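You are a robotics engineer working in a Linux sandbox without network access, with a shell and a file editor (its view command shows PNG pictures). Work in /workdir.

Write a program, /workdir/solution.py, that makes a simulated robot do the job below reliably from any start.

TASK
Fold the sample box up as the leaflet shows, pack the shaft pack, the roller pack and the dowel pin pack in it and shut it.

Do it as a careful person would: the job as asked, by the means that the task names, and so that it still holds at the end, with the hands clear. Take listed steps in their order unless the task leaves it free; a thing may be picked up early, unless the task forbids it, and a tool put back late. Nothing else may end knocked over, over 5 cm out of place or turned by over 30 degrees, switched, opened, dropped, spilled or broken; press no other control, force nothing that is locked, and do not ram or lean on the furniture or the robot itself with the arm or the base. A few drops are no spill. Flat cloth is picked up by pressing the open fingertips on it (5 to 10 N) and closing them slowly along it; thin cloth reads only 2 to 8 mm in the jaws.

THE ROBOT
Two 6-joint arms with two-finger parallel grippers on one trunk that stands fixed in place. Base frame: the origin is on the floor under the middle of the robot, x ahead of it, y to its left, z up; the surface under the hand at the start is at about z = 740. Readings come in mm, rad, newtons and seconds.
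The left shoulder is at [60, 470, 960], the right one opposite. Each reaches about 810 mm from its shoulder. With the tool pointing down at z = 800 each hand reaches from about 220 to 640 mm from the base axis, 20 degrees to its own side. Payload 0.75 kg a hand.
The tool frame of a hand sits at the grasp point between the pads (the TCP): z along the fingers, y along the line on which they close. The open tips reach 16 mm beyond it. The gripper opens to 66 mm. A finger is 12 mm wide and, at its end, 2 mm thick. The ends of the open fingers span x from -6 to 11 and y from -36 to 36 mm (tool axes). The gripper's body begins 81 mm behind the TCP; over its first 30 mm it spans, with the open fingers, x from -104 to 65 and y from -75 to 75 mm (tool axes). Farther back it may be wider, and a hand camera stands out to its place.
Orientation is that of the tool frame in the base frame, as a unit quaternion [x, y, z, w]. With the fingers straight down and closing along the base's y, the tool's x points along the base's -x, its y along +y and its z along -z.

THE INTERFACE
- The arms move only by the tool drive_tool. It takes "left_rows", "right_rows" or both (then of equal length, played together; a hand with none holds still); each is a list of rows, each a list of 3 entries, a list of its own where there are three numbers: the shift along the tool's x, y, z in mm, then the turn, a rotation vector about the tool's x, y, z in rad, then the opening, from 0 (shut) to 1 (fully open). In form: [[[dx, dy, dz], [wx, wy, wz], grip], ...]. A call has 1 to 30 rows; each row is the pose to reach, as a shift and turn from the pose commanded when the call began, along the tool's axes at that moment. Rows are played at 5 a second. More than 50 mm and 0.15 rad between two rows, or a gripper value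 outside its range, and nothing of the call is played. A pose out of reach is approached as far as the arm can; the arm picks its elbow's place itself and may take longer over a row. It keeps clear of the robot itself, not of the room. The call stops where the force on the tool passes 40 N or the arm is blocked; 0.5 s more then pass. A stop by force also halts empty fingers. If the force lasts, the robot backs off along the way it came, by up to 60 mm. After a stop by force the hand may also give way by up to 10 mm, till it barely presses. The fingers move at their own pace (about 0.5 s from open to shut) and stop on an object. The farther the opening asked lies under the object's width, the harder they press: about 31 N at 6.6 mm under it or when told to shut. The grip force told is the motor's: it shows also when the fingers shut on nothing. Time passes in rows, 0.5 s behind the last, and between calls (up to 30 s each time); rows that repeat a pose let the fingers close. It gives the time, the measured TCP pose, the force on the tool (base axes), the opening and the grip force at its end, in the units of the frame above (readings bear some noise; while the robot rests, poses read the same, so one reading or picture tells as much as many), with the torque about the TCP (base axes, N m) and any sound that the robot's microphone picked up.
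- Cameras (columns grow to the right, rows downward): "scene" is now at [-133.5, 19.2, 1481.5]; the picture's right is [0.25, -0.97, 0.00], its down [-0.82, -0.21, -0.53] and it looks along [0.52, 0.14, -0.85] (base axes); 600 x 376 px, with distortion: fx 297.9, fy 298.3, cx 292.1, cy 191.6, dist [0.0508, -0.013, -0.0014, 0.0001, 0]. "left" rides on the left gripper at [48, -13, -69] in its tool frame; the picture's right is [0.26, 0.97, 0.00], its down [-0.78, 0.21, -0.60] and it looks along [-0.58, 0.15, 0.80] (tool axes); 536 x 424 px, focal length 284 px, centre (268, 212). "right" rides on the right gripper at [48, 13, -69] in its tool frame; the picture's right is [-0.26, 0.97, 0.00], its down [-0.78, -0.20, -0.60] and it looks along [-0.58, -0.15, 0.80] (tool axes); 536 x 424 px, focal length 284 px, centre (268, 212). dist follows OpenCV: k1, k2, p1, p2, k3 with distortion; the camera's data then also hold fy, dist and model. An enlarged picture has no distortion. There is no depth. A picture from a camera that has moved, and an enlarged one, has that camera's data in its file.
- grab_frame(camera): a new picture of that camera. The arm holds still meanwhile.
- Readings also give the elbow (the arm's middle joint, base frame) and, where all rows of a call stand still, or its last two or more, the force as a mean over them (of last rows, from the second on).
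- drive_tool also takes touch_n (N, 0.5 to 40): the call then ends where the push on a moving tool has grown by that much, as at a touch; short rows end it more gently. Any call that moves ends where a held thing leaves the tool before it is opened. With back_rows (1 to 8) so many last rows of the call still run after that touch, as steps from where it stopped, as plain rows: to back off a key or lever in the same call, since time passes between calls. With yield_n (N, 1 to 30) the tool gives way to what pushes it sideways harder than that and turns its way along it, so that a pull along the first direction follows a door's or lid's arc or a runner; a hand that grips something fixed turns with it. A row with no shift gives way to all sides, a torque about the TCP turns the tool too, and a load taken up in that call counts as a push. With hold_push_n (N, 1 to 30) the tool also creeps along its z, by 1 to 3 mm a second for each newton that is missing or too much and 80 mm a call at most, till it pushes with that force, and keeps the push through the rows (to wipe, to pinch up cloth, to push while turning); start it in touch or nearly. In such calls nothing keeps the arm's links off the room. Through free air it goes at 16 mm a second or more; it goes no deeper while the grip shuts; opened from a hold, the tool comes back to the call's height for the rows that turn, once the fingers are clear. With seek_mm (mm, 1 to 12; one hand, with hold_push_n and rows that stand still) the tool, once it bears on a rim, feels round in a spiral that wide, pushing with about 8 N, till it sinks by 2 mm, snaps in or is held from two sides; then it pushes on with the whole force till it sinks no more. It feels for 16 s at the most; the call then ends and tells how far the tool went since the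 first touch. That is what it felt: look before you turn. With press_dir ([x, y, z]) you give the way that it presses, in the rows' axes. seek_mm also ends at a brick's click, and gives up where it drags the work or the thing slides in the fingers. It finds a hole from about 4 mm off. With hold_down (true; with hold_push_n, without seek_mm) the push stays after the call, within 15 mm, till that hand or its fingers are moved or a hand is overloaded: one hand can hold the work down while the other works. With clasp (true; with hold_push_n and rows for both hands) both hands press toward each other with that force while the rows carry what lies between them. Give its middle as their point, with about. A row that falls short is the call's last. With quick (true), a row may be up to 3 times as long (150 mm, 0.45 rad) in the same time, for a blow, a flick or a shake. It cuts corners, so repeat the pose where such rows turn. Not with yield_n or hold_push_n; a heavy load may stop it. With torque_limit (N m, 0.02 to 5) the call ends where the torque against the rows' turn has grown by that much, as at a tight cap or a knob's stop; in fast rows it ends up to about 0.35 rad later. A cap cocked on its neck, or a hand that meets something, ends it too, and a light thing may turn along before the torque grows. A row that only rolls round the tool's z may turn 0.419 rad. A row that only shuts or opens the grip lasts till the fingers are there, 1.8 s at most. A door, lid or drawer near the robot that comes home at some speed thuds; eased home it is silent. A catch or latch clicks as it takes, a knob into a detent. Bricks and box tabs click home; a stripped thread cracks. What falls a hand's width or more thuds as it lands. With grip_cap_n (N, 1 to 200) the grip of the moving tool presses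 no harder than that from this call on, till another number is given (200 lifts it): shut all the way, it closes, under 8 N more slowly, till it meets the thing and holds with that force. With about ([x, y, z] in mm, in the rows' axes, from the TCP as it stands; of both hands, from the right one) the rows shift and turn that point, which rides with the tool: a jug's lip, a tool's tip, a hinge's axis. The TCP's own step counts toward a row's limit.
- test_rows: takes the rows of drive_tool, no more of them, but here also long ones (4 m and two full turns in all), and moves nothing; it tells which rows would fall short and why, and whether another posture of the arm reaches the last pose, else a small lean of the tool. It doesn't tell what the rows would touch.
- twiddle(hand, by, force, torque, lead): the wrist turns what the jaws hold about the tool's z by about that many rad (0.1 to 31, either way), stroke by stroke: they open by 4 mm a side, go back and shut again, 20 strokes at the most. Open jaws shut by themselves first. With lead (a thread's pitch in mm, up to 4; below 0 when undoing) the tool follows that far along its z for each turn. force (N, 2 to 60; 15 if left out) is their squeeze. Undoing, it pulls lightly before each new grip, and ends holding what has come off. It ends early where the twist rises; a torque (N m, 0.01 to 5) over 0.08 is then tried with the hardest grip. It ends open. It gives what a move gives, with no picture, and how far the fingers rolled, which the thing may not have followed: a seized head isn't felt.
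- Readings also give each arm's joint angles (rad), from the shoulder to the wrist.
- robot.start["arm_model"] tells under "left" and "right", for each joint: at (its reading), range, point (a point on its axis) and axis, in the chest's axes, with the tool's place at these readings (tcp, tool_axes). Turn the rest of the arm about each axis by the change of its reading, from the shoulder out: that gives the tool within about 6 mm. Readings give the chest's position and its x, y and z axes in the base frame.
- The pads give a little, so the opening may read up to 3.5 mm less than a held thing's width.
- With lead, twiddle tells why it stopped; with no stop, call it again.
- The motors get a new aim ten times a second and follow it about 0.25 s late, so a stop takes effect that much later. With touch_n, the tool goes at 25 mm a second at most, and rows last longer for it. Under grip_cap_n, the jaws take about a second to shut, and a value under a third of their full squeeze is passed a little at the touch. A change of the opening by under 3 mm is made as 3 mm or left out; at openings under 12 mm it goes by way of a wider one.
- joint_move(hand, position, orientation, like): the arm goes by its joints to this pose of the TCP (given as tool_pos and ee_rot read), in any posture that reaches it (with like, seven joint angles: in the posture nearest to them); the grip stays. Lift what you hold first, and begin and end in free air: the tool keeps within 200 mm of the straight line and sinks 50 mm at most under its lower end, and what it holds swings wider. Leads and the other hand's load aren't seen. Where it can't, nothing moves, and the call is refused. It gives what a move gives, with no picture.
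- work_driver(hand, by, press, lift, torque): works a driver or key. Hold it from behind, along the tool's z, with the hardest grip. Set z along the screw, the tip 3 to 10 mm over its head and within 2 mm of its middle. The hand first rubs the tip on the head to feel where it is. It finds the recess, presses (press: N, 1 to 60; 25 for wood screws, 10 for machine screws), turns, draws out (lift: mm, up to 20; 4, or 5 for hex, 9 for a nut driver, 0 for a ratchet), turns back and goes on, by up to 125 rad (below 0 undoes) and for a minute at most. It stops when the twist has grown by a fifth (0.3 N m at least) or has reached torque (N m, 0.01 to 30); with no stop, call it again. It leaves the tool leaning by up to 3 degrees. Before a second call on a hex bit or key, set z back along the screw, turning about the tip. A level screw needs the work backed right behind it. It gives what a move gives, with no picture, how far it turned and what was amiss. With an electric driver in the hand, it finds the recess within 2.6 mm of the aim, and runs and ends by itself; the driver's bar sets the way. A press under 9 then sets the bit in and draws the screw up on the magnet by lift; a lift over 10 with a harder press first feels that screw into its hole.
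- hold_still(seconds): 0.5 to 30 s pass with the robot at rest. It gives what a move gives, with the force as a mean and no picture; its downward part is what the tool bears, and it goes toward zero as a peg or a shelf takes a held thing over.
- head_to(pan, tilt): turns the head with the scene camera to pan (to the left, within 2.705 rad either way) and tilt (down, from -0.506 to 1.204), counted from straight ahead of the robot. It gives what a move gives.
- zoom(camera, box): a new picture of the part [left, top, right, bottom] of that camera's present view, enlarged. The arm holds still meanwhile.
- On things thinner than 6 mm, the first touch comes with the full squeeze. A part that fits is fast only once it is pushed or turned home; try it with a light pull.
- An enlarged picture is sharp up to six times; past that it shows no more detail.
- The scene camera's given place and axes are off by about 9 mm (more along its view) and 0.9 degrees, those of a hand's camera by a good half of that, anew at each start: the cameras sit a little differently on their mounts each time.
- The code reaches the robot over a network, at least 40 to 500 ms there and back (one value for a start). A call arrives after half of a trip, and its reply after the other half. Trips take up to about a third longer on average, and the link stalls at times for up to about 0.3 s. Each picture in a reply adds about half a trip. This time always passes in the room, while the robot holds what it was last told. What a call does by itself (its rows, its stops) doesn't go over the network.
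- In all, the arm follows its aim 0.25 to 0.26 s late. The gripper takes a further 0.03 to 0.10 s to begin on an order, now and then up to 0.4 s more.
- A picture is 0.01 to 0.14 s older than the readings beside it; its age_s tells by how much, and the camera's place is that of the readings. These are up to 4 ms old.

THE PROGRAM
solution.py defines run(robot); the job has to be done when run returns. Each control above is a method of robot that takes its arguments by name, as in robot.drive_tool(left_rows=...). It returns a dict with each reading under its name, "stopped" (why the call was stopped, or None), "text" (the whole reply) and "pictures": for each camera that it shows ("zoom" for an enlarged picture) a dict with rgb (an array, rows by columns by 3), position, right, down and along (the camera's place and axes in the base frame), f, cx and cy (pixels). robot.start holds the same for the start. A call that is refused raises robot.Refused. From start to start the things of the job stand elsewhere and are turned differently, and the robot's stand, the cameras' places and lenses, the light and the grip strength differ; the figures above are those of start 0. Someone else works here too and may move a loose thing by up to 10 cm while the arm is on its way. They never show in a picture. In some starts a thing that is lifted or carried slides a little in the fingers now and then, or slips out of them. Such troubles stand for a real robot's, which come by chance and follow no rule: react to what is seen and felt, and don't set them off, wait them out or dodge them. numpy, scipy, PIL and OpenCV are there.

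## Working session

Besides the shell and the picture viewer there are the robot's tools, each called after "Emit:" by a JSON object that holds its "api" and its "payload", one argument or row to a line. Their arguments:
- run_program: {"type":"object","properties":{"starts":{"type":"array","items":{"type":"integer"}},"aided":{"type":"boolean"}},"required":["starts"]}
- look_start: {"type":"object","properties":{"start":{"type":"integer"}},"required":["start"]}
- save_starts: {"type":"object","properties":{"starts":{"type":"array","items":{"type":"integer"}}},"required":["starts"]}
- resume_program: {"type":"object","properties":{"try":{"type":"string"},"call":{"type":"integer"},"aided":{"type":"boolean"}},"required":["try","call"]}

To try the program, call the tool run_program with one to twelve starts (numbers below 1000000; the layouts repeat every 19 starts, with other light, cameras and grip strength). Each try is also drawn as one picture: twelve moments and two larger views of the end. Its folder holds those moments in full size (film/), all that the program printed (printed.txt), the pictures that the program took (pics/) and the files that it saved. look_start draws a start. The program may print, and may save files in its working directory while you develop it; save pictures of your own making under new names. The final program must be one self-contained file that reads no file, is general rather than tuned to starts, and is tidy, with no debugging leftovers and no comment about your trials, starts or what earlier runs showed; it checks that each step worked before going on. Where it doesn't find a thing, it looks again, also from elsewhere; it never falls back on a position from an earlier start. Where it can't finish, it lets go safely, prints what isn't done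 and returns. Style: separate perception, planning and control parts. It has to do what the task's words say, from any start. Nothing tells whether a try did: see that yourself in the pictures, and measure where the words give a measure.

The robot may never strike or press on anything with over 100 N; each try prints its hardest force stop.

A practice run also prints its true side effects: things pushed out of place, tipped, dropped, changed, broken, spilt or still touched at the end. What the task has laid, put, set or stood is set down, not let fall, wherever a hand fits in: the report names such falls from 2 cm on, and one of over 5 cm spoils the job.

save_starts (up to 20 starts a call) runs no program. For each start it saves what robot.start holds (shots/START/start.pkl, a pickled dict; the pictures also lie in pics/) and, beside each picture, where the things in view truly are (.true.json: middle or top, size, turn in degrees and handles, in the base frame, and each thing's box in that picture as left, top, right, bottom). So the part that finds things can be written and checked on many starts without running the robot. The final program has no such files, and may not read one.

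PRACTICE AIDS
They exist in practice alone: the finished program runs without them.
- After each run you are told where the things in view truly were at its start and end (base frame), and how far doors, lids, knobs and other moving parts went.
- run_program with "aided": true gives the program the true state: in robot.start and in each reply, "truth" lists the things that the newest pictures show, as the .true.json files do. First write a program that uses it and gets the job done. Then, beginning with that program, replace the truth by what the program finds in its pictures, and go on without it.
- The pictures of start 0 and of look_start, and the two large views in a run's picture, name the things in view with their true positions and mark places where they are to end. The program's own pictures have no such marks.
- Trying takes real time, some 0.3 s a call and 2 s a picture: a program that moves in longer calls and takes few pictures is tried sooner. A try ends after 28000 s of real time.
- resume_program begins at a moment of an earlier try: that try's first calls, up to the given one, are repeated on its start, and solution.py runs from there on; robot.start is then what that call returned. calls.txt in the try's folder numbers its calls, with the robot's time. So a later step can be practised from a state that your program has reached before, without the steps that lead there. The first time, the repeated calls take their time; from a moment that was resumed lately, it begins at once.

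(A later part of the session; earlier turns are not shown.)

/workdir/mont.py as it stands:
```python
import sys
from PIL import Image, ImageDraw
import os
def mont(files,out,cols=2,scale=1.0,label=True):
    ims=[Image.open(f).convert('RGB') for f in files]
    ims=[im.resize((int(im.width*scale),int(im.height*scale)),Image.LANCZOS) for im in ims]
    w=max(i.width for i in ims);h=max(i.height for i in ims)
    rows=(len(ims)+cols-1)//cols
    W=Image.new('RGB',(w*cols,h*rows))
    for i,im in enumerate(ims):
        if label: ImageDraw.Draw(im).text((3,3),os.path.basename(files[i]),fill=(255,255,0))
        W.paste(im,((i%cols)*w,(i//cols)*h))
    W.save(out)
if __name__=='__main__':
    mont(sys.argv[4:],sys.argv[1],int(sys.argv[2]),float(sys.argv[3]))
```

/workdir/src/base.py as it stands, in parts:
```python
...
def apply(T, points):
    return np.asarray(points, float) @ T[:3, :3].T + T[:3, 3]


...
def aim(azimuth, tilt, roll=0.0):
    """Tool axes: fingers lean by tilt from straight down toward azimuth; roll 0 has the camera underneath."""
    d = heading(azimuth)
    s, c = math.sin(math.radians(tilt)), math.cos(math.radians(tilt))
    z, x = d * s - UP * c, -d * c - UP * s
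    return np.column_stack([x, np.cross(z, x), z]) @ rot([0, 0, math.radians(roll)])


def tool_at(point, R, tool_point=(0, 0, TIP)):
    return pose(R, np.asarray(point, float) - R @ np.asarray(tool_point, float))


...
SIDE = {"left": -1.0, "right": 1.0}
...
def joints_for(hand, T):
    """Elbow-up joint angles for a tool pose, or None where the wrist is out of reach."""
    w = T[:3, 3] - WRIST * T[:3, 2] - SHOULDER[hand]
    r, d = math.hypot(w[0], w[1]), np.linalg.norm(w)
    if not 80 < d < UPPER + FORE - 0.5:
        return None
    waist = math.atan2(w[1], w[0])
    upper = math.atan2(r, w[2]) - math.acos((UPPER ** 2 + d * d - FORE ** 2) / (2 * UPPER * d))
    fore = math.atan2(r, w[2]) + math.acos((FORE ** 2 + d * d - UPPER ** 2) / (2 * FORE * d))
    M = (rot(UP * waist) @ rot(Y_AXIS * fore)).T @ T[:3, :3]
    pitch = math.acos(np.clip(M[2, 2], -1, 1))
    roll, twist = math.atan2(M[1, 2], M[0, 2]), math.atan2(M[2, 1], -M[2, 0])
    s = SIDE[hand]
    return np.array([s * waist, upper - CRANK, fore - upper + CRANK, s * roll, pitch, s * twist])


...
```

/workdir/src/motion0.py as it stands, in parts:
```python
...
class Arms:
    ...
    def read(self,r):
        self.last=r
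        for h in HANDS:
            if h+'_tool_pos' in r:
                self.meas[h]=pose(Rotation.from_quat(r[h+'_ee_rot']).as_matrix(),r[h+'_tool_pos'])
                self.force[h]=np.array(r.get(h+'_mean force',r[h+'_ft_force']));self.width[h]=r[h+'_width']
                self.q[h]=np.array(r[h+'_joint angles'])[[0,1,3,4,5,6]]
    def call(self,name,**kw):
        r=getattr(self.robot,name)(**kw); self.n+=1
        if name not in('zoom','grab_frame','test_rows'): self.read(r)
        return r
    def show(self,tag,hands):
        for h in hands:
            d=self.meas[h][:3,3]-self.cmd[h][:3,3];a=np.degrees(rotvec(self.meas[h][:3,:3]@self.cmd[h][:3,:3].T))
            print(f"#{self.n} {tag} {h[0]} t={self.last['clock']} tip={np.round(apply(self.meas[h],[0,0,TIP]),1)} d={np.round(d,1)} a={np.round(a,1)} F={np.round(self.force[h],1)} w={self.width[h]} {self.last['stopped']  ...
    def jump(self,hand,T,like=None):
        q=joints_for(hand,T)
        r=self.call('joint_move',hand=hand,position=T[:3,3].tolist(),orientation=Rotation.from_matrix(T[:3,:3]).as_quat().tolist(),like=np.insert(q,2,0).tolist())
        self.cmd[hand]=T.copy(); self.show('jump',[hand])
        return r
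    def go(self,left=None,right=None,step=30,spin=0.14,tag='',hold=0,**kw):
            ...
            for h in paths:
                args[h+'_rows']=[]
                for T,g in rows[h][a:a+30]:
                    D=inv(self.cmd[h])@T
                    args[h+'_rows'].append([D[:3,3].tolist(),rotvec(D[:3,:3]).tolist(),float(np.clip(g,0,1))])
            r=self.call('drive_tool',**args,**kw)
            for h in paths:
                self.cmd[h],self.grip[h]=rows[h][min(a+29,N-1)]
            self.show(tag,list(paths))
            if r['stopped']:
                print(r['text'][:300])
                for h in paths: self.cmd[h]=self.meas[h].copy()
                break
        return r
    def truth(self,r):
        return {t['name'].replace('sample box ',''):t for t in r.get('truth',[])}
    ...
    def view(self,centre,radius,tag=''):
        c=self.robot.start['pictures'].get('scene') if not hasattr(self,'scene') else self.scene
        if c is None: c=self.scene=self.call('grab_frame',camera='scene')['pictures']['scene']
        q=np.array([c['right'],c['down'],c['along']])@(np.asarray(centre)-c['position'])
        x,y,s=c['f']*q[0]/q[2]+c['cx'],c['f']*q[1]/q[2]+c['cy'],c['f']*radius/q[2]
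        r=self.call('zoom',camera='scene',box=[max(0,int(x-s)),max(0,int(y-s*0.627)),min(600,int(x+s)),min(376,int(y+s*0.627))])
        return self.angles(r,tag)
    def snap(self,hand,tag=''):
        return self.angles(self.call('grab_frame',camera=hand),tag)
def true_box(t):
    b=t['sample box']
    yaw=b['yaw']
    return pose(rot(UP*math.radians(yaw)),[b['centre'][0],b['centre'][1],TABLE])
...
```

View /workdir/runs/005_start15/film.png

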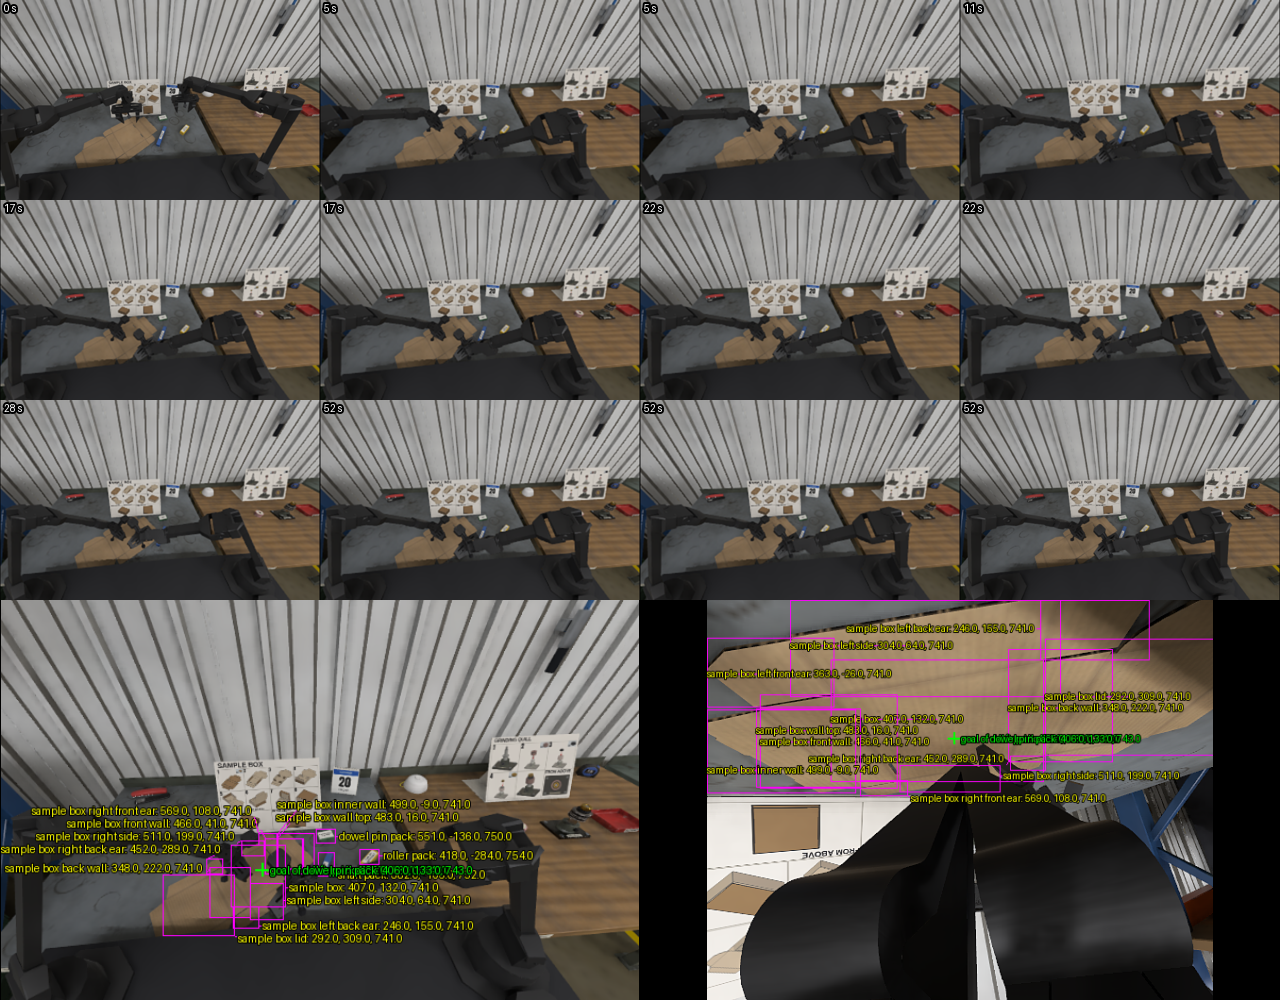

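```bash
cd /workdir; python3 - <<'E'
s=open('src/base.py').read()
s=s.replace("""    s = SIDE[hand]
    return np.array([s * waist""","""    if abs(roll) > math.pi / 2 + 0.6:
        roll, pitch, twist = roll - math.copysign(math.pi, roll), -pitch, twist - math.copysign(math.pi, twist)
    s = SIDE[hand]
    return np.array([s * waist""")
open('src/base.py','w').write(s)
s=open('src/motion0.py').read()
s=s.replace("""            if r['stopped']:""","""            short=[(k,v) for k,v in r.items() if 'reach' in k]
            if short: print('SHORT',short)
            if r['stopped'] or short:""").replace("print(r['text'][:300])","print([(k,v) for k,v in r.items() if not k.startswith(('left_','right_','text','truth','chest','head','pictures'))])")
s=s.replace("""            self.show(tag,list(paths))""","""            self.show(tag,list(paths))
            ex=[(k,v) for k,v in r.items() if not k.startswith(('left_','right_','text','truth','chest','head','pictures','stopped','clock','left joints','right joints'))]
            if ex: print('   EXTRA',ex)""")
s+='''
import sys,builtins
_f=open('log.txt','w')
def print(*a,**k): builtins.print(*a,**k,file=_f,flush=True)
'''
open('src/motion0.py','w').write(s)
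E
cat > exp.py <<'E'
def run(robot):
    A=Arms(robot); t=A.truth(robot.start); B=true_box(t); yaw=t['sample box']['yaw']
    P=lambda u,v,z: apply(B,[u,v,z])
    RL=aim(-40,20); RR=aim(yaw+15,30)
    A.jump('left',tool_at(P(10,30,120),RL)); A.go(left=[(None,0)]*2,right=[(None,0)]*2)
    A.jump('right',tool_at(P(-170,0,100),RR))
    A.snap('left');A.snap('right');A.view(B[:3,3],250)
    A.go(left=tool_at(P(10,30,30),RL),right=tool_at(P(-170,0,30),RR),hold=2)
    for z in (20,10,5,0,-5,-10,-15):
        A.go(left=tool_at(P(10,30,z),RL),right=tool_at(P(-170,0,max(z,-5)),RR),hold=2,tag=f'z{z}')
    A.snap('right')
    for u in (-160,-152,-146,-140):
        A.go(right=tool_at(P(u,0,-5),RR),hold=2,step=4,tag=f'u{u}'); A.snap('right')
    for a in (0,10,20,35,50,70,90,110):
        r=44 if a<30 else 40
        A.go(right=tool_at(P(-96.5-r*math.cos(math.radians(a)),0,1.5+r*math.sin(math.radians(a))),RR),hold=1,step=4,tag=f'a{a}'); A.snap('right')
    A.view(B[:3,3],250)
    A.go(right=tool_at(P(-170,0,60),RR),hold=1); A.view(B[:3,3],250)
    A.call('hold_still',seconds=20);A.view(B[:3,3],250)
E
cat src/base.py src/motion0.py exp.py > solution.py
```

```text
(no output)
```

Emit:
{"api": "run_program", "payload": {
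  "starts": [0],
  "aided": true
}}

```text
start 0: the program ran to its end; ended at 58 s after 44 calls; force stops 1, the hardest at 40 N; side effects: samples is still touched; picture: runs/007_start0/film.png
truly, at the start (base frame, mm): sample box middle [497.0, 177.0, 741.0], turned 21.0 degrees; shaft pack middle [328.0, -164.0, 752.0], turned -20.0 degrees; sample box inside top [497.0, 178.0, 743.0], turned 21.0 degrees; roller pack middle [263.0, -23.0, 754.0], turned -133.0 degrees; dowel pin pack middle [365.0, -27.0, 750.0], turned 38.0 degrees; sample box left side middle [382.0, 133.0, 741.0], turned to 0.0 degrees (shut 90.0, open 0.0); sample box left front ear middle [420.0, 33.0, 741.0], turned to -0.0 degrees (shut 90.0, open 0.0); sample box left back ear middle [344.0, 234.0, 741.0], turned to 0.0 degrees (shut 90.0, open 0.0); sample box back wall middle [459.0, 278.0, 741.0], turned to -0.0 degrees (shut 90.0, open 0.0); sample box left lid wing middle [317.0, 338.0, 741.0], turned to 0.0 degrees (shut 90.0, open 0.0); sample box inner wall middle [556.0, 20.0, 741.0], turned to -0.0 degrees (shut 90.0, open 0.0); sample box wall top middle [546.0, 47.0, 741.0], turned to -0.0 degrees (shut 90.0, open 0.0); sample box front wall middle [535.0, 75.0, 741.0], turned to -0.0 degrees (shut 90.0, open 0.0); sample box lid middle [423.0, 375.0, 741.0], turned to 0.0 degrees (shut 90.0, open 0.0); sample box right side middle [613.0, 220.0, 741.0], turned to 0.0 degrees (shut 90.0, open 0.0); sample box right back ear middle [575.0, 321.0, 741.0], turned to 0.0 degrees (shut 90.0, open 0.0)
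truly, at the end (base frame, mm): sample box middle [509.0, 171.0, 741.0], turned 20.0 degrees; shaft pack middle [328.0, -164.0, 752.0], turned -20.0 degrees; sample box inside top [509.0, 172.0, 743.0], turned 20.0 degrees; roller pack middle [263.0, -23.0, 754.0], turned -133.0 degrees; dowel pin pack middle [365.0, -27.0, 750.0], turned 38.0 degrees; sample box back wall middle [471.0, 272.0, 742.0], turned to 0.0 degrees (shut 90.0, open 0.0); sample box left side middle [394.0, 127.0, 742.0], turned to 0.0 degrees (shut 90.0, open 0.0); sample box left front ear middle [432.0, 27.0, 742.0], turned to 0.0 degrees (shut 90.0, open 0.0); sample box right side middle [625.0, 214.0, 742.0], turned to 0.0 degrees (shut 90.0, open 0.0); sample box right back ear middle [587.0, 314.0, 742.0], turned to 0.0 degrees (shut 90.0, open 0.0); sample box left back ear middle [356.0, 228.0, 742.0], turned to 0.0 degrees (shut 90.0, open 0.0); sample box front wall middle [547.0, 69.0, 742.0], turned to -0.0 degrees (shut 90.0, open 0.0); sample box lid middle [435.0, 368.0, 742.0], turned to -0.0 degrees (shut 90.0, open 0.0); sample box wall top middle [557.0, 41.0, 742.0], turned to -0.0 degrees (shut 90.0, open 0.0); sample box right front ear middle [662.0, 113.0, 742.0], turned to 0.0 degrees (shut 90.0, open 0.0); sample box inner wall middle [568.0, 14.0, 742.0], turned to -0.0 degrees (shut 90.0, open 0.0)
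truly, parts that move: sample box left side turns from 90 (shut) to 0 (open) degrees: 0 at the start, 0 to 0 on the way, 0 at the end; sample box left front ear turns from 90 (shut) to 0 (open) degrees: -0 at the start, -0 to -0 on the way, 0 at the end; sample box left back ear turns from 90 (shut) to 0 (open) degrees: 0 at the start, 0 to 0 on the way, 0 at the end; sample box back wall turns from 90 (shut) to 0 (open) degrees: -0 at the start, -0 to -0 on the way, 0 at the end; sample box left lid wing turns from 90 (shut) to 0 (open) degrees: 0 at the start, 0 to 0 on the way, 0 at the end; sample box inner wall turns from 90 (shut) to 0 (open) degrees: -0 at the start, -0 to -0 on the way, -0 at the end; sample box wall top turns from 90 (shut) to 0 (open) degrees: -0 at the start, -0 to -0 on the way, -0 at the end; sample box front wall turns from 90 (shut) to 0 (open) degrees: -0 at the start, -0 to -0 on the way, -0 at the end
```

```bash
cd /workdir; cat runs/007*/log.txt; ls runs/007*/pics | grep png | tr '\n' ' '
```

```text
#1 jump l t=1.8 tip=[493.3 208.5 857.2] d=[-2.1 -0.1 -2.7] a=[ 0.2  0.5 -0. ] F=[ 0.7 -0.9  3. ] w=65.9  
#2  l t=3.2 tip=[492.9 208.8 855.4] d=[-2.5  0.1 -4.5] a=[ 0.3  0.6 -0.2] F=[ 0.3 -0.5  3.2] w=0.0  
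#2  r t=3.2 tip=[338.9 -96.1 990.2] d=[0. 0. 0.] a=[0. 0. 0.] F=[1.4 1.8 1.3] w=0.0  
#3 jump r t=4.8 tip=[334.3 110.2 828.1] d=[ -3.8  -5.5 -11.7] a=[-1.7  0.6 -0.1] F=[ -4.  -12.1   2.9] w=0.0  
  #4 TRUTH  [497.0, 177.0, 741.0] 21.0 0 {}
  #5 TRUTH  [497.0, 177.0, 741.0] 21.0 0 {}
  #6 TRUTH  [497.0, 177.0, 741.0] 21.0 0 {}
#7  l t=7.1 tip=[492.9 208.6 767.1] d=[-2.6 -0.  -2.8] a=[ 0.1  0.4 -0.3] F=[ 1.4 -1.5  2.9] w=0.0  
#7  r t=7.1 tip=[336.3 113.4 763.9] d=[-1.9 -2.5 -6. ] a=[-1.   0.2  0.1] F=[0.4 2.  3.2] w=0.0  
#8 z20 l t=8.4 tip=[493.  208.4 757.3] d=[-2.5 -0.2 -2.6] a=[ 0.2  0.4 -0.3] F=[ 1.4 -1.   3.4] w=0.0  
#8 z20 r t=8.4 tip=[336.1 112.8 754.2] d=[-2.1 -3.1 -5.7] a=[-1.   0.2  0.1] F=[0.5 2.2 3.3] w=0.0  
#9 z10 l t=9.6 tip=[492.7 208.5 746.9] d=[-2.7 -0.1 -3. ] a=[ 0.3  0.5 -0.1] F=[ 1.1 -0.9  3.5] w=0.0  
#9 z10 r t=9.6 tip=[336.1 113.1 751.4] d=[-2.2 -2.8  1.4] a=[-0.8 -0.1  0.3] F=[ -5.9 -12.2  14.9] w=0.0  
#10 z5 l t=10.9 tip=[494.3 207.5 746.5] d=[-1.3 -1.   1.5] a=[-0.1  0.1 -0.3] F=[-2.6  1.2 11.3] w=0.0  
#10 z5 r t=10.9 tip=[336.4 113.9 751.1] d=[-1.9 -2.1  6.1] a=[-0.6 -0.2  0.3] F=[ -8.2 -16.8  19.8] w=0.0  
#11 z0 l t=12.1 tip=[495.4 207.2 745.9] d=[-0.2 -1.3  5.9] a=[-0.2 -0.2 -0.2] F=[-7.9  4.3 19.2] w=0.0  
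#11 z0 r t=12.1 tip=[336.7 115.  751.1] d=[-1.6 -1.  11. ] a=[-0.5 -0.4  0.4] F=[-10.  -20.2  24.3] w=0.0  
#12 z-5 l t=13.4 tip=[496.7 205.9 746.7] d=[ 1.  -2.5 11.7] a=[-0.6 -0.5 -0.2] F=[-9.8  5.5 22.4] w=0.0 stopped in row 3 (right hand): the force on the tool passed its limit at 40 N (the readings are from after the stop); the commanded pose is now the measured one 
#12 z-5 r t=13.4 tip=[337.8 115.1 751.5] d=[-0.5 -1.  16.5] a=[-0.4 -0.3  0.5] F=[-10.7 -23.5  28. ] w=0.4 stopped in row 3 (right hand): the force on the tool passed its limit at 40 N (the readings are from after the stop); the commanded pose is now the measured one 
   EXTRA [('stops so far', '1, the hardest at 40 N')]
[('stopped', 'stopped in row 3 (right hand): the force on the tool passed its limit at 40 N (the readings are from after the stop); the commanded pose is now the measured one'), ('clock', 13.4), ("left joints allow a turn about the tool's z of", [2.618, -3.316]), ("right joints allow a turn about the tool's z of", [2.094, -3.84]), ('stops so far', '1, the hardest at 40 N'), ('stopped in row 3 (right hand)', 'the force on the tool passed its limit at 40 N (the readings are from after the stop); the commanded pose is now the measured one')]
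#13 z-10 l t=14.6 tip=[500.6 204.6 746.2] d=[ 4.7 -3.8 16.1] a=[-0.8 -1.4 -0.3] F=[-10.7   5.7  20.1] w=0.0  
#13 z-10 r t=14.6 tip=[338.  119.9 751.6] d=[-0.5  3.6 16.4] a=[ 0.8 -1.   0.1] F=[ -8.3 -18.4  16. ] w=0.0  
   EXTRA [('stops so far', '1, the hardest at 40 N')]
#14 z-15 l t=15.9 tip=[502.8 203.2 746.4] d=[ 6.7 -5.1 21.2] a=[-1.1 -1.8 -0.2] F=[-13.1   7.1  25.1] w=0.0  
#14 z-15 r t=15.9 tip=[338.1 120.  751.5] d=[-0.4  3.7 16.3] a=[ 0.8 -1.   0.1] F=[ -7.9 -17.3  15.9] w=0.0  
   EXTRA [('stops so far', '1, the hardest at 40 N')]
  #15 TRUTH  [507.0, 172.0, 741.0] 21.0 0 {}
#16 u-160 r t=17.7 tip=[339.4 129.  751.6] d=[-8.4  8.9 16.3] a=[ 1.3 -0.9  0.8] F=[ -9.3 -19.3  14.8] w=0.0  
   EXTRA [('stops so far', '1, the hardest at 40 N')]
  #17 TRUTH  [507.0, 172.0, 741.0] 21.0 0 {}
#18 u-152 r t=19.4 tip=[342.4 135.3 751.5] d=[-12.8  12.4  16.3] a=[ 1.2 -0.8  1.1] F=[-10.5 -19.3  15.1] w=0.0  
   EXTRA [('stops so far', '1, the hardest at 40 N')]
  #19 TRUTH  [507.0, 172.0, 741.0] 21.0 0 {}
#20 u-146 r t=21.1 tip=[344.9 138.6 751.9] d=[-15.8  13.4  16.6] a=[ 1.4 -0.7  1.2] F=[-10.4 -18.8  13.5] w=0.4  
   EXTRA [('stops so far', '1, the hardest at 40 N')]
  #21 TRUTH  [507.0, 171.0, 741.0] 21.0 0 {}
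#22 u-140 r t=22.7 tip=[348.2 142.1 751.6] d=[-18.1  14.8  16.4] a=[ 1.4 -0.7  1.5] F=[-10.8 -18.3  13.5] w=0.4  
   EXTRA [('stops so far', '1, the hardest at 40 N')]
  #23 TRUTH  [507.0, 171.0, 741.0] 21.0 0 {}
#24 a0 r t=24.2 tip=[348.3 142.1 751.6] d=[-17.6  15.    9.9] a=[ 1.4 -0.6  1.5] F=[-3.8  1.5  8.1] w=0.4  
   EXTRA [('stops so far', '1, the hardest at 40 N')]
  #25 TRUTH  [508.0, 171.0, 741.0] 21.0 0 {}
#26 a10 r t=25.6 tip=[348.5 141.6 751.7] d=[-17.9  14.2   2.4] a=[ 1.4 -0.4  1.4] F=[ 2.5 15.4  0.3] w=0.0  
   EXTRA [('stops so far', '1, the hardest at 40 N')]
  #27 TRUTH  [508.0, 171.0, 741.0] 21.0 0 {}
#28 a20 r t=27.1 tip=[351.9 135.9 751.5] d=[-16.3   8.1  -5.1] a=[ 0.2 -0.1  1.1] F=[-0.8  3.3 -0.4] w=0.4  
   EXTRA [('stops so far', '1, the hardest at 40 N')]
  #29 TRUTH  [508.0, 171.0, 741.0] 21.0 0 {}
#30 a35 r t=28.7 tip=[375. 132. 768.] d=[-1.4  1.2  3.5] a=[ 0.6 -0.4 -0.2] F=[ -5.7 -15.    1.3] w=0.0  
   EXTRA [('stops so far', '1, the hardest at 40 N')]
  #31 TRUTH  [508.0, 171.0, 741.0] 21.0 0 {}
#32 a50 r t=30.4 tip=[380.2 134.7 776.9] d=[-2.8  1.3  4.7] a=[ 0.6 -0.4 -0. ] F=[ -7.8 -17.2   2.6] w=0.0  
   EXTRA [('stops so far', '1, the hardest at 40 N')]
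  #33 TRUTH  [508.0, 171.0, 741.0] 21.0 0 {}
#34 a70 r t=32.2 tip=[392.6 139.  783.8] d=[-1.7  1.4  4.7] a=[ 0.5 -0.3 -0.2] F=[ -9.  -18.4   1.7] w=0.0  
   EXTRA [('stops so far', '1, the hardest at 40 N')]
  #35 TRUTH  [508.0, 171.0, 741.0] 21.0 0 {}
  out of reach right a90 0 None
#36 a90 r t=33.9 tip=[400.2 140.5 785.4] d=[-6.8 -2.   3.8] a=[ 0.5 -0.4  0. ] F=[ -7.3 -15.8   2.1] w=0.0  
   EXTRA [('right hand out of reach, approached as far as the arm can', 'row 4 (row 4: joint 2 at its end (1 is at the shoulder); short by 6.0 mm and 0.0 rad)'), ('stops so far', '1, the hardest at 40 N')]
SHORT [('right hand out of reach, approached as far as the arm can', 'row 4 (row 4: joint 2 at its end (1 is at the shoulder); short by 6.0 mm and 0.0 rad)')]
[('stopped', None), ('clock', 33.9), ('right hand out of reach, approached as far as the arm can', 'row 4 (row 4: joint 2 at its end (1 is at the shoulder); short by 6.0 mm and 0.0 rad)'), ("right joints allow a turn about the tool's z of", [2.443, -3.665]), ('stops so far', '1, the hardest at 40 N')]
  #37 TRUTH  [508.0, 171.0, 741.0] 21.0 0 {}
  out of reach right a110 0 None
#38 a110 r t=35.2 tip=[402.5 140.9 785.1] d=[-17.3  -6.6   5.9] a=[ 0.7 -0.5  0.2] F=[ -8.2 -16.3   2.6] w=0.0  
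   EXTRA [('right hand out of reach, approached as far as the arm can', 'row 2 (row 2: joint 2 at its end (1 is at the shoulder); short by 5.0 mm and 0.0 rad)'), ('stops so far', '1, the hardest at 40 N')]
SHORT [('right hand out of reach, approached as far as the arm can', 'row 2 (row 2: joint 2 at its end (1 is at the shoulder); short by 5.0 mm and 0.0 rad)')]
[('stopped', None), ('clock', 35.2), ('right hand out of reach, approached as far as the arm can', 'row 2 (row 2: joint 2 at its end (1 is at the shoulder); short by 5.0 mm and 0.0 rad)'), ("right joints allow a turn about the tool's z of", [2.443, -3.665]), ('stops so far', '1, the hardest at 40 N')]
  #39 TRUTH  [508.0, 171.0, 741.0] 21.0 0 {}
  #40 TRUTH  [508.0, 171.0, 741.0] 21.0 0 {}
#41  r t=37.1 tip=[338.4 111.7 783. ] d=[  0.2  -4.  -16.9] a=[-1.4  0.2 -0.3] F=[ 5.4 19.  -5.5] w=0.0  
   EXTRA [('stops so far', '1, the hardest at 40 N')]
  #42 TRUTH  [508.0, 171.0, 741.0] 21.0 0 {}
  #44 TRUTH  [509.0, 171.0, 741.0] 20.0 0 {}
000_left.png 000_right.png 000_scene.png 004_left.png 005_right.png 007_zoom.png 018_right.png 020_right.png 022_right.png 025_right.png 027_right.png 029_right.png 031_right.png 034_right.png 036_right.png 038_right.png 041_right.png 043_right.png 045_right.png 046_zoom.png 048_zoom.png 051_zoom.png 
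```

```bash
cd /workdir; python3 mont.py /tmp/a.png 3 1.0 runs/007*/pics/{005,018,022,027,031,034}_right.png runs/007*/pics/{004_left,007_zoom,046_zoom}.png
```

```text
(no output)
```

View /tmp/a.png

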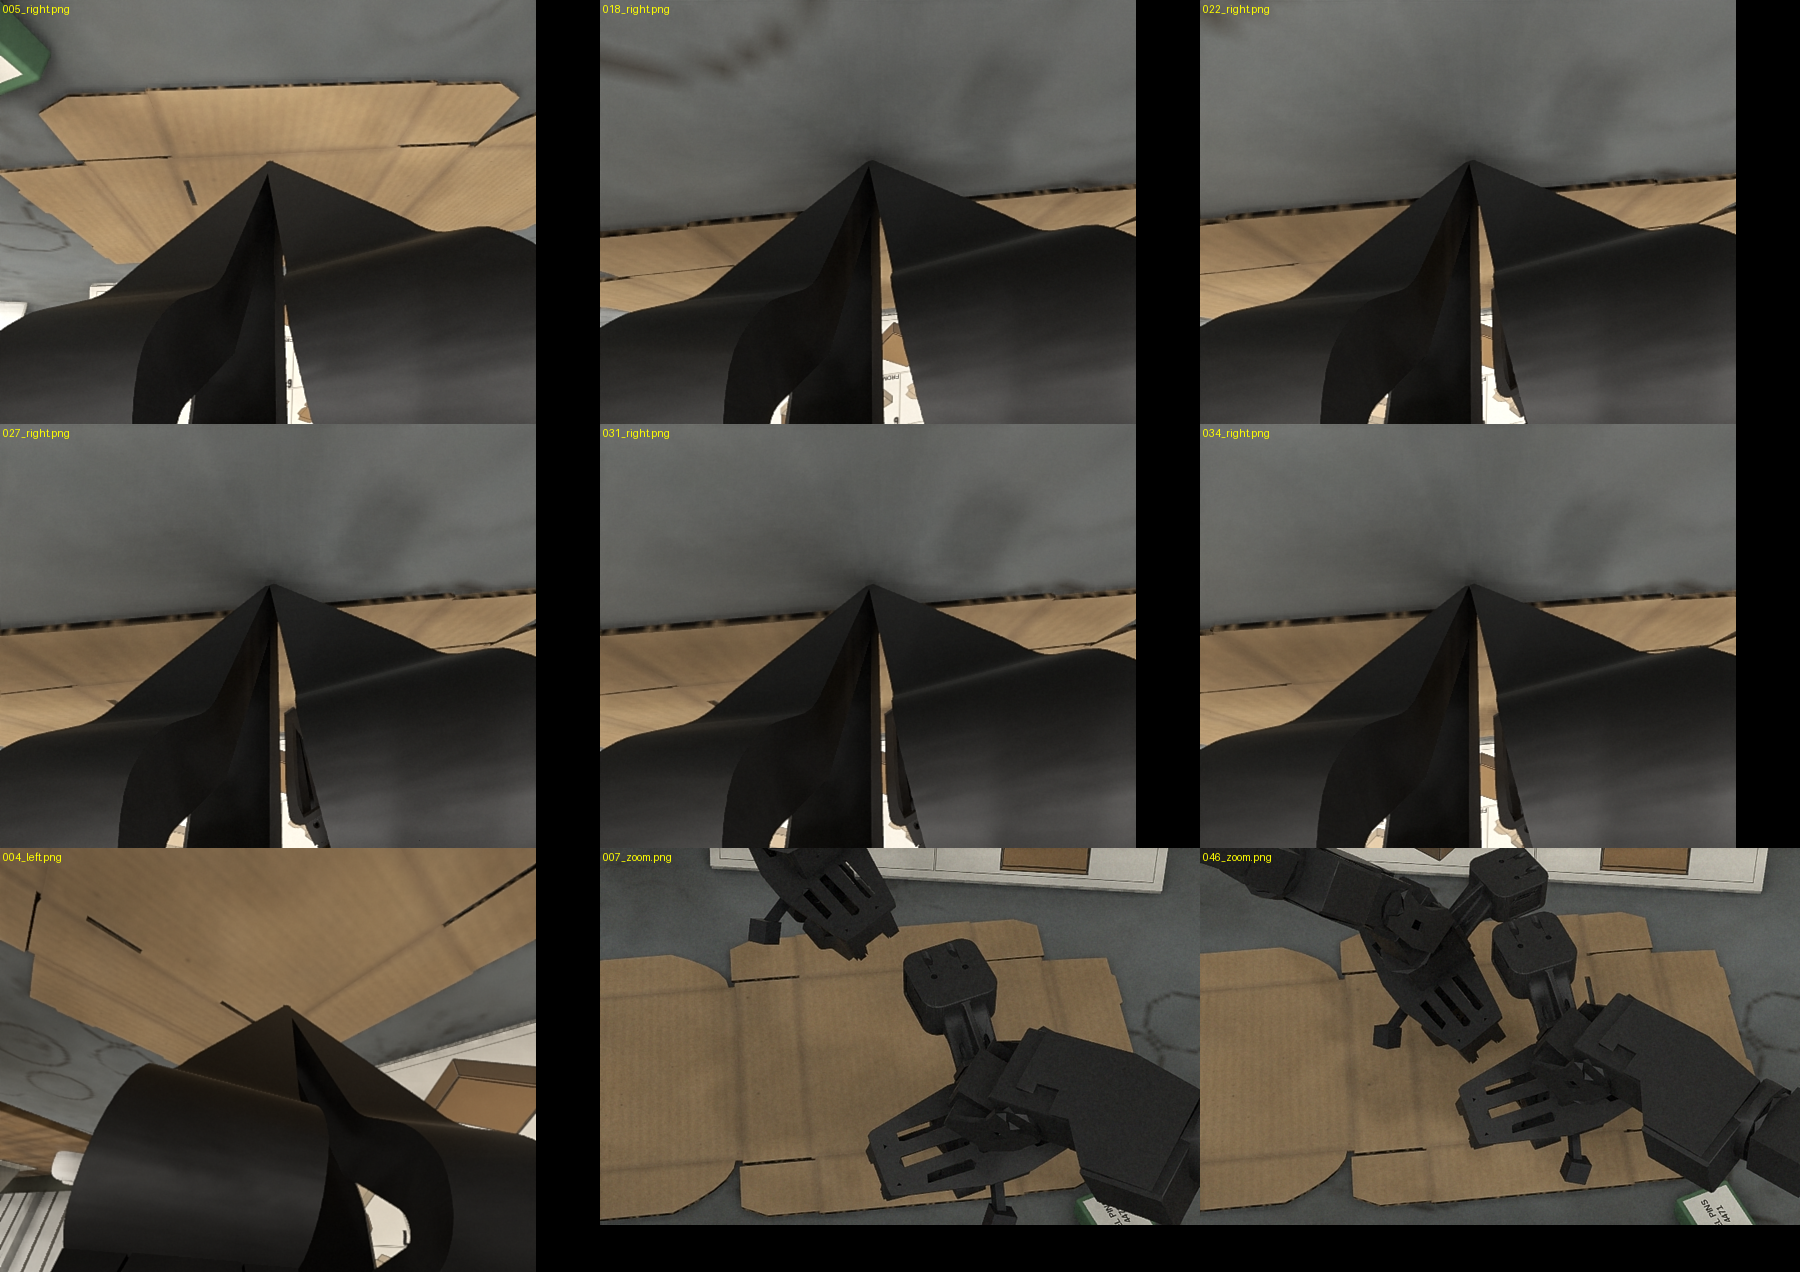

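```bash
cd /workdir; sed -i "s/'clock','left joints','right joints'))\]/'clock','left joints','right joints','stops so far'))]/; s/^                print(\[(k,v) for k,v in r.items.*$//" src/motion0.py; cat > exp.py <<'E'
def run(robot):
    A=Arms(robot); t=A.truth(robot.start); B=true_box(t); yaw=t['sample box']['yaw']
    P=lambda u,v,z: apply(B,[u,v,z])
    RL=aim(-40,15); RR=aim(yaw+8,35,-90); F=(0,33,16)
    A.jump('left',tool_at(P(50,50,120),RL)); A.go(left=[(None,0)]*2)
    A.jump('right',tool_at(P(-165,-20,100),RR,F))
    A.go(left=tool_at(P(50,50,20),RL),right=tool_at(P(-165,-20,30),RR,F),hold=2)
    A.go(left=tool_at(P(50,50,2),RL),right=tool_at(P(-165,-20,20),RR,F),hold=2,step=5)
    A.snap('right')
    for z in (17,14,11):
        A.go(right=tool_at(P(-165,-20,z),RR,F),hold=2,tag=f'z{z}')
    A.snap('right')
    for u in (-155,-148,-142,-136,-130):
        A.go(right=tool_at(P(u,-20,11),RR,F),hold=1,step=3,tag=f'u{u}'); A.snap('right')
    for u,z in ((-130,18),(-130,25),(-128,35),(-120,45),(-108,50),(-96,50),(-85,48)):
        A.go(right=tool_at(P(u,-20,z),RR,F),hold=1,step=4,tag=f'u{u} z{z}'); A.snap('right')
    A.go(right=tool_at(P(-140,-20,100),RR,F),hold=1); A.snap('right');A.view(B[:3,3],250)
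    A.call('hold_still',seconds=20);A.view(B[:3,3],250)
E
cat src/base.py src/motion0.py exp.py > solution.py
```

```text
(no output)
```

Emit:
{"api": "run_program", "payload": {
  "starts": [0],
  "aided": true
}}

```text
start 0: the program ran to its end; ended at 54 s after 39 calls; force stops 0; side effects: samples is still touched; picture: runs/008_start0/film.png
truly, at the start (base frame, mm): sample box middle [497.0, 177.0, 741.0], turned 21.0 degrees; shaft pack middle [328.0, -164.0, 752.0], turned -20.0 degrees; sample box inside top [497.0, 178.0, 743.0], turned 21.0 degrees; roller pack middle [263.0, -23.0, 754.0], turned -133.0 degrees; dowel pin pack middle [365.0, -27.0, 750.0], turned 38.0 degrees; sample box left side middle [382.0, 133.0, 741.0], turned to 0.0 degrees (shut 90.0, open 0.0); sample box left front ear middle [420.0, 33.0, 741.0], turned to -0.0 degrees (shut 90.0, open 0.0); sample box left back ear middle [344.0, 234.0, 741.0], turned to 0.0 degrees (shut 90.0, open 0.0); sample box back wall middle [459.0, 278.0, 741.0], turned to -0.0 degrees (shut 90.0, open 0.0); sample box left lid wing middle [317.0, 338.0, 741.0], turned to 0.0 degrees (shut 90.0, open 0.0); sample box inner wall middle [556.0, 20.0, 741.0], turned to -0.0 degrees (shut 90.0, open 0.0); sample box wall top middle [546.0, 47.0, 741.0], turned to -0.0 degrees (shut 90.0, open 0.0); sample box front wall middle [535.0, 75.0, 741.0], turned to -0.0 degrees (shut 90.0, open 0.0); sample box lid middle [423.0, 375.0, 741.0], turned to 0.0 degrees (shut 90.0, open 0.0); sample box right side middle [613.0, 220.0, 741.0], turned to 0.0 degrees (shut 90.0, open 0.0); sample box right back ear middle [575.0, 321.0, 741.0], turned to 0.0 degrees (shut 90.0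, open 0.0)
truly, at the end (base frame, mm): sample box middle [506.0, 175.0, 741.0], turned 23.0 degrees; shaft pack middle [328.0, -164.0, 752.0], turned -20.0 degrees; sample box inside top [505.0, 177.0, 743.0], turned 23.0 degrees; roller pack middle [263.0, -23.0, 754.0], turned -133.0 degrees; dowel pin pack middle [365.0, -27.0, 750.0], turned 38.0 degrees; sample box back wall middle [464.0, 275.0, 741.0], turned to 0.0 degrees (shut 90.0, open 0.0); sample box right back ear middle [577.0, 322.0, 742.0], turned to 0.0 degrees (shut 90.0, open 0.0); sample box right side middle [619.0, 223.0, 742.0], turned to 0.0 degrees (shut 90.0, open 0.0); sample box left side middle [392.0, 127.0, 742.0], turned to 0.0 degrees (shut 90.0, open 0.0); sample box left front ear middle [434.0, 28.0, 742.0], turned to 0.0 degrees (shut 90.0, open 0.0); sample box lid middle [423.0, 370.0, 742.0], turned to -0.0 degrees (shut 90.0, open 0.0); sample box left back ear middle [351.0, 226.0, 742.0], turned to 0.0 degrees (shut 90.0, open 0.0); sample box right lid wing middle [526.0, 417.0, 742.0], turned to 0.0 degrees (shut 90.0, open 0.0); sample box front wall middle [548.0, 76.0, 742.0], turned to -0.0 degrees (shut 90.0, open 0.0); sample box right front ear middle [661.0, 124.0, 742.0], turned to 0.0 degrees (shut 90.0, open 0.0); sample box wall top middle [560.0, 48.0, 742.0], turned to 0.0 degrees (shut 90.0, open 0.0)
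truly, parts that move: sample box left side turns from 90 (shut) to 0 (open) degrees: 0 at the start, 0 to 0 on the way, 0 at the end; sample box left front ear turns from 90 (shut) to 0 (open) degrees: -0 at the start, -0 to -0 on the way, 0 at the end; sample box left back ear turns from 90 (shut) to 0 (open) degrees: 0 at the start, 0 to 0 on the way, 0 at the end; sample box back wall turns from 90 (shut) to 0 (open) degrees: -0 at the start, -0 to -0 on the way, 0 at the end; sample box left lid wing turns from 90 (shut) to 0 (open) degrees: 0 at the start, 0 to 0 on the way, 0 at the end; sample box inner wall turns from 90 (shut) to 0 (open) degrees: -0 at the start, -0 to -0 on the way, -0 at the end; sample box wall top turns from 90 (shut) to 0 (open) degrees: -0 at the start, -0 to -0 on the way, 0 at the end; sample box front wall turns from 90 (shut) to 0 (open) degrees: -0 at the start, -0 to -0 on the way, -0 at the end
```

```bash
cd /workdir; cat runs/008*/log.txt; python3 mont.py /tmp/a.png 4 0.75 $(ls runs/008*/pics/*_right.png | tail -n +2 | sed -n '2p;4p;5p;6p;7p;8p;9p;10p;11p;12p;14p;15p')
```

```text
#1 jump l t=1.7 tip=[524.3 242.8 856.3] d=[-1.3  1.  -3.7] a=[0.4 0.7 0.4] F=[ 1.1 -0.6  2.8] w=65.9  
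#2  l t=3.1 tip=[523.7 242.6 855. ] d=[-1.9  0.9 -5. ] a=[ 0.3  0.7 -0.1] F=[ 0.3 -0.3  2.7] w=0.0  
#3 jump r t=5.2 tip=[371.5 107.4 847.8] d=[ -2.1  -4.6 -10.9] a=[-1.2  0.8 -0.4] F=[-2.3 -7.   3.2] w=65.9  
#4  l t=7.0 tip=[523.8 242.2 756.6] d=[-1.8  0.5 -3.4] a=[ 0.3  0.7 -0.1] F=[ 1.4 -0.9  3. ] w=0.0  
#4  r t=7.0 tip=[372.5 109.3 783. ] d=[-1.2 -2.9 -5.8] a=[-0.5  0.2 -0.2] F=[0.3 2.4 3. ] w=65.9  
#5  l t=8.9 tip=[525.3 241.4 745.3] d=[-0.4 -0.2  3.3] a=[ 0.   0.2 -0.1] F=[-6.   2.8 14.8] w=0.0  
#5  r t=8.9 tip=[372.3 108.2 771.6] d=[-1.4 -3.9 -7.2] a=[-0.8  0.4 -0.3] F=[-0.7 -1.3  3.7] w=65.9  
  #6 TRUTH  [499.0, 175.0, 741.0] 21.0 0 {}
#7 z17 r t=10.3 tip=[372.2 108.3 768.1] d=[-1.5 -3.8 -7.7] a=[-0.9  0.4 -0.2] F=[-1.1 -2.6  3.3] w=65.9  
#8 z14 r t=11.6 tip=[372.5 108.9 767.4] d=[-1.2 -3.3 -5.4] a=[-0.6  0.1 -0.2] F=[0.5 1.9 3.2] w=65.9  
#9 z11 r t=12.8 tip=[372.3 109.1 766.4] d=[-1.4 -3.1 -3.4] a=[-0.7  0.1 -0.1] F=[-3.9 -9.3  7.8] w=65.9  
  #10 TRUTH  [500.0, 175.0, 741.0] 20.0 0 {}
#11 u-155 r t=14.7 tip=[375.2 115.1 766.4] d=[-7.9 -0.6 -3.4] a=[-1.1 -0.1  1. ] F=[ -9.  -17.7  11.1] w=65.9  
  #12 TRUTH  [500.0, 175.0, 741.0] 20.0 0 {}
#13 u-148 r t=16.3 tip=[379.1 120.4 766.4] d=[-10.5   2.1  -3.4] a=[-1.  -0.1  1.2] F=[ -9.5 -16.1  11.6] w=65.9  
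  #14 TRUTH  [500.0, 175.0, 741.0] 20.0 0 {}
#15 u-142 r t=17.8 tip=[382.  123.4 766.5] d=[-13.1   2.9  -3.3] a=[-0.9  0.1  1.2] F=[ -8.8 -16.6  10.8] w=65.9  
  #16 TRUTH  [500.0, 175.0, 741.0] 20.0 0 {}
#17 u-136 r t=19.2 tip=[384.9 127.8 766.4] d=[-15.8   5.1  -3.5] a=[-0.3  0.2  1.1] F=[ -9.2 -16.    8.5] w=65.9  
  #18 TRUTH  [502.0, 175.0, 741.0] 21.0 0 {}
#19 u-130 r t=20.7 tip=[388.1 130.7 766.4] d=[-18.1   5.7  -3.4] a=[-0.2  0.4  1.2] F=[ -9.9 -16.7   8.3] w=65.9  
  #20 TRUTH  [506.0, 175.0, 741.0] 23.0 0 {}
#21 u-130 z18 r t=22.1 tip=[390.1 128.  766.5] d=[-16.1   3.2 -10.3] a=[-0.7  0.6  0.9] F=[ -7.3 -11.4   3.2] w=65.9  
  #22 TRUTH  [506.0, 175.0, 741.0] 23.0 0 {}
#23 u-130 z25 r t=23.6 tip=[390.7 126.6 765.9] d=[-15.5   1.9 -17.8] a=[-1.   0.7  0.9] F=[-4.4 -3.   2.2] w=65.9  
  #24 TRUTH  [506.0, 175.0, 741.0] 23.0 0 {}
#25 u-128 z35 r t=25.2 tip=[406.8 119.  774.2] d=[ -1.4  -6.1 -19.5] a=[-1.6  0.7 -0.2] F=[ -4.1 -10.2  -0.4] w=65.9  
  #26 TRUTH  [506.0, 175.0, 741.0] 23.0 0 {}
#27 u-120 z45 r t=27.1 tip=[412.  125.6 792.8] d=[ -3.7  -2.7 -10.9] a=[-1.   0.6  0.3] F=[ -8.  -17.7   2.3] w=65.9  
  #28 TRUTH  [506.0, 175.0, 741.0] 23.0 0 {}
#29 u-108 z50 r t=28.9 tip=[423.2 129.7 796.9] d=[ -3.7  -2.9 -11.8] a=[-1.   0.6  0.3] F=[ -7.3 -16.1   2.1] w=65.9  
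  #30 TRUTH  [506.0, 175.0, 741.0] 23.0 0 {}
  out of reach right u-96 z50 0 None
#31 u-96 z50 r t=30.2 tip=[426.7 129.7 797.8] d=[-11.4  -7.2 -10.9] a=[-1.   0.6  0.3] F=[ -6.  -15.2   1.8] w=65.9  
   EXTRA [('right hand out of reach, approached as far as the arm can', 'row 2 (row 2: joint 2 at its end (1 is at the shoulder); short by 5.0 mm and 0.0 rad)')]
SHORT [('right hand out of reach, approached as far as the arm can', 'row 2 (row 2: joint 2 at its end (1 is at the shoulder); short by 5.0 mm and 0.0 rad)')]
  #32 TRUTH  [506.0, 175.0, 741.0] 23.0 0 {}
  out of reach right u-85 z48 0 None
#33 u-85 z48 r t=31.4 tip=[428.4 129.3 798. ] d=[-19.9 -11.5  -8.8] a=[-0.9  0.4  0.1] F=[-4.6 -9.6  1.8] w=65.9  
   EXTRA [('right hand out of reach, approached as far as the arm can', 'row 2 (row 2: joint 2 at its end (1 is at the shoulder); short by 6.0 mm and 0.0 rad)')]
SHORT [('right hand out of reach, approached as far as the arm can', 'row 2 (row 2: joint 2 at its end (1 is at the shoulder); short by 6.0 mm and 0.0 rad)')]
  #34 TRUTH  [506.0, 175.0, 741.0] 23.0 0 {}
#35  r t=33.1 tip=[398.2 117.9 840.2] d=[  1.2  -3.1 -18.5] a=[-1.2  0.6  0.1] F=[ 9.1 21.1 -3.2] w=65.9  
  #36 TRUTH  [506.0, 175.0, 741.0] 23.0 0 {}
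  #37 TRUTH  [506.0, 175.0, 741.0] 23.0 0 {}
  #39 TRUTH  [506.0, 175.0, 741.0] 23.0 0 {}
```

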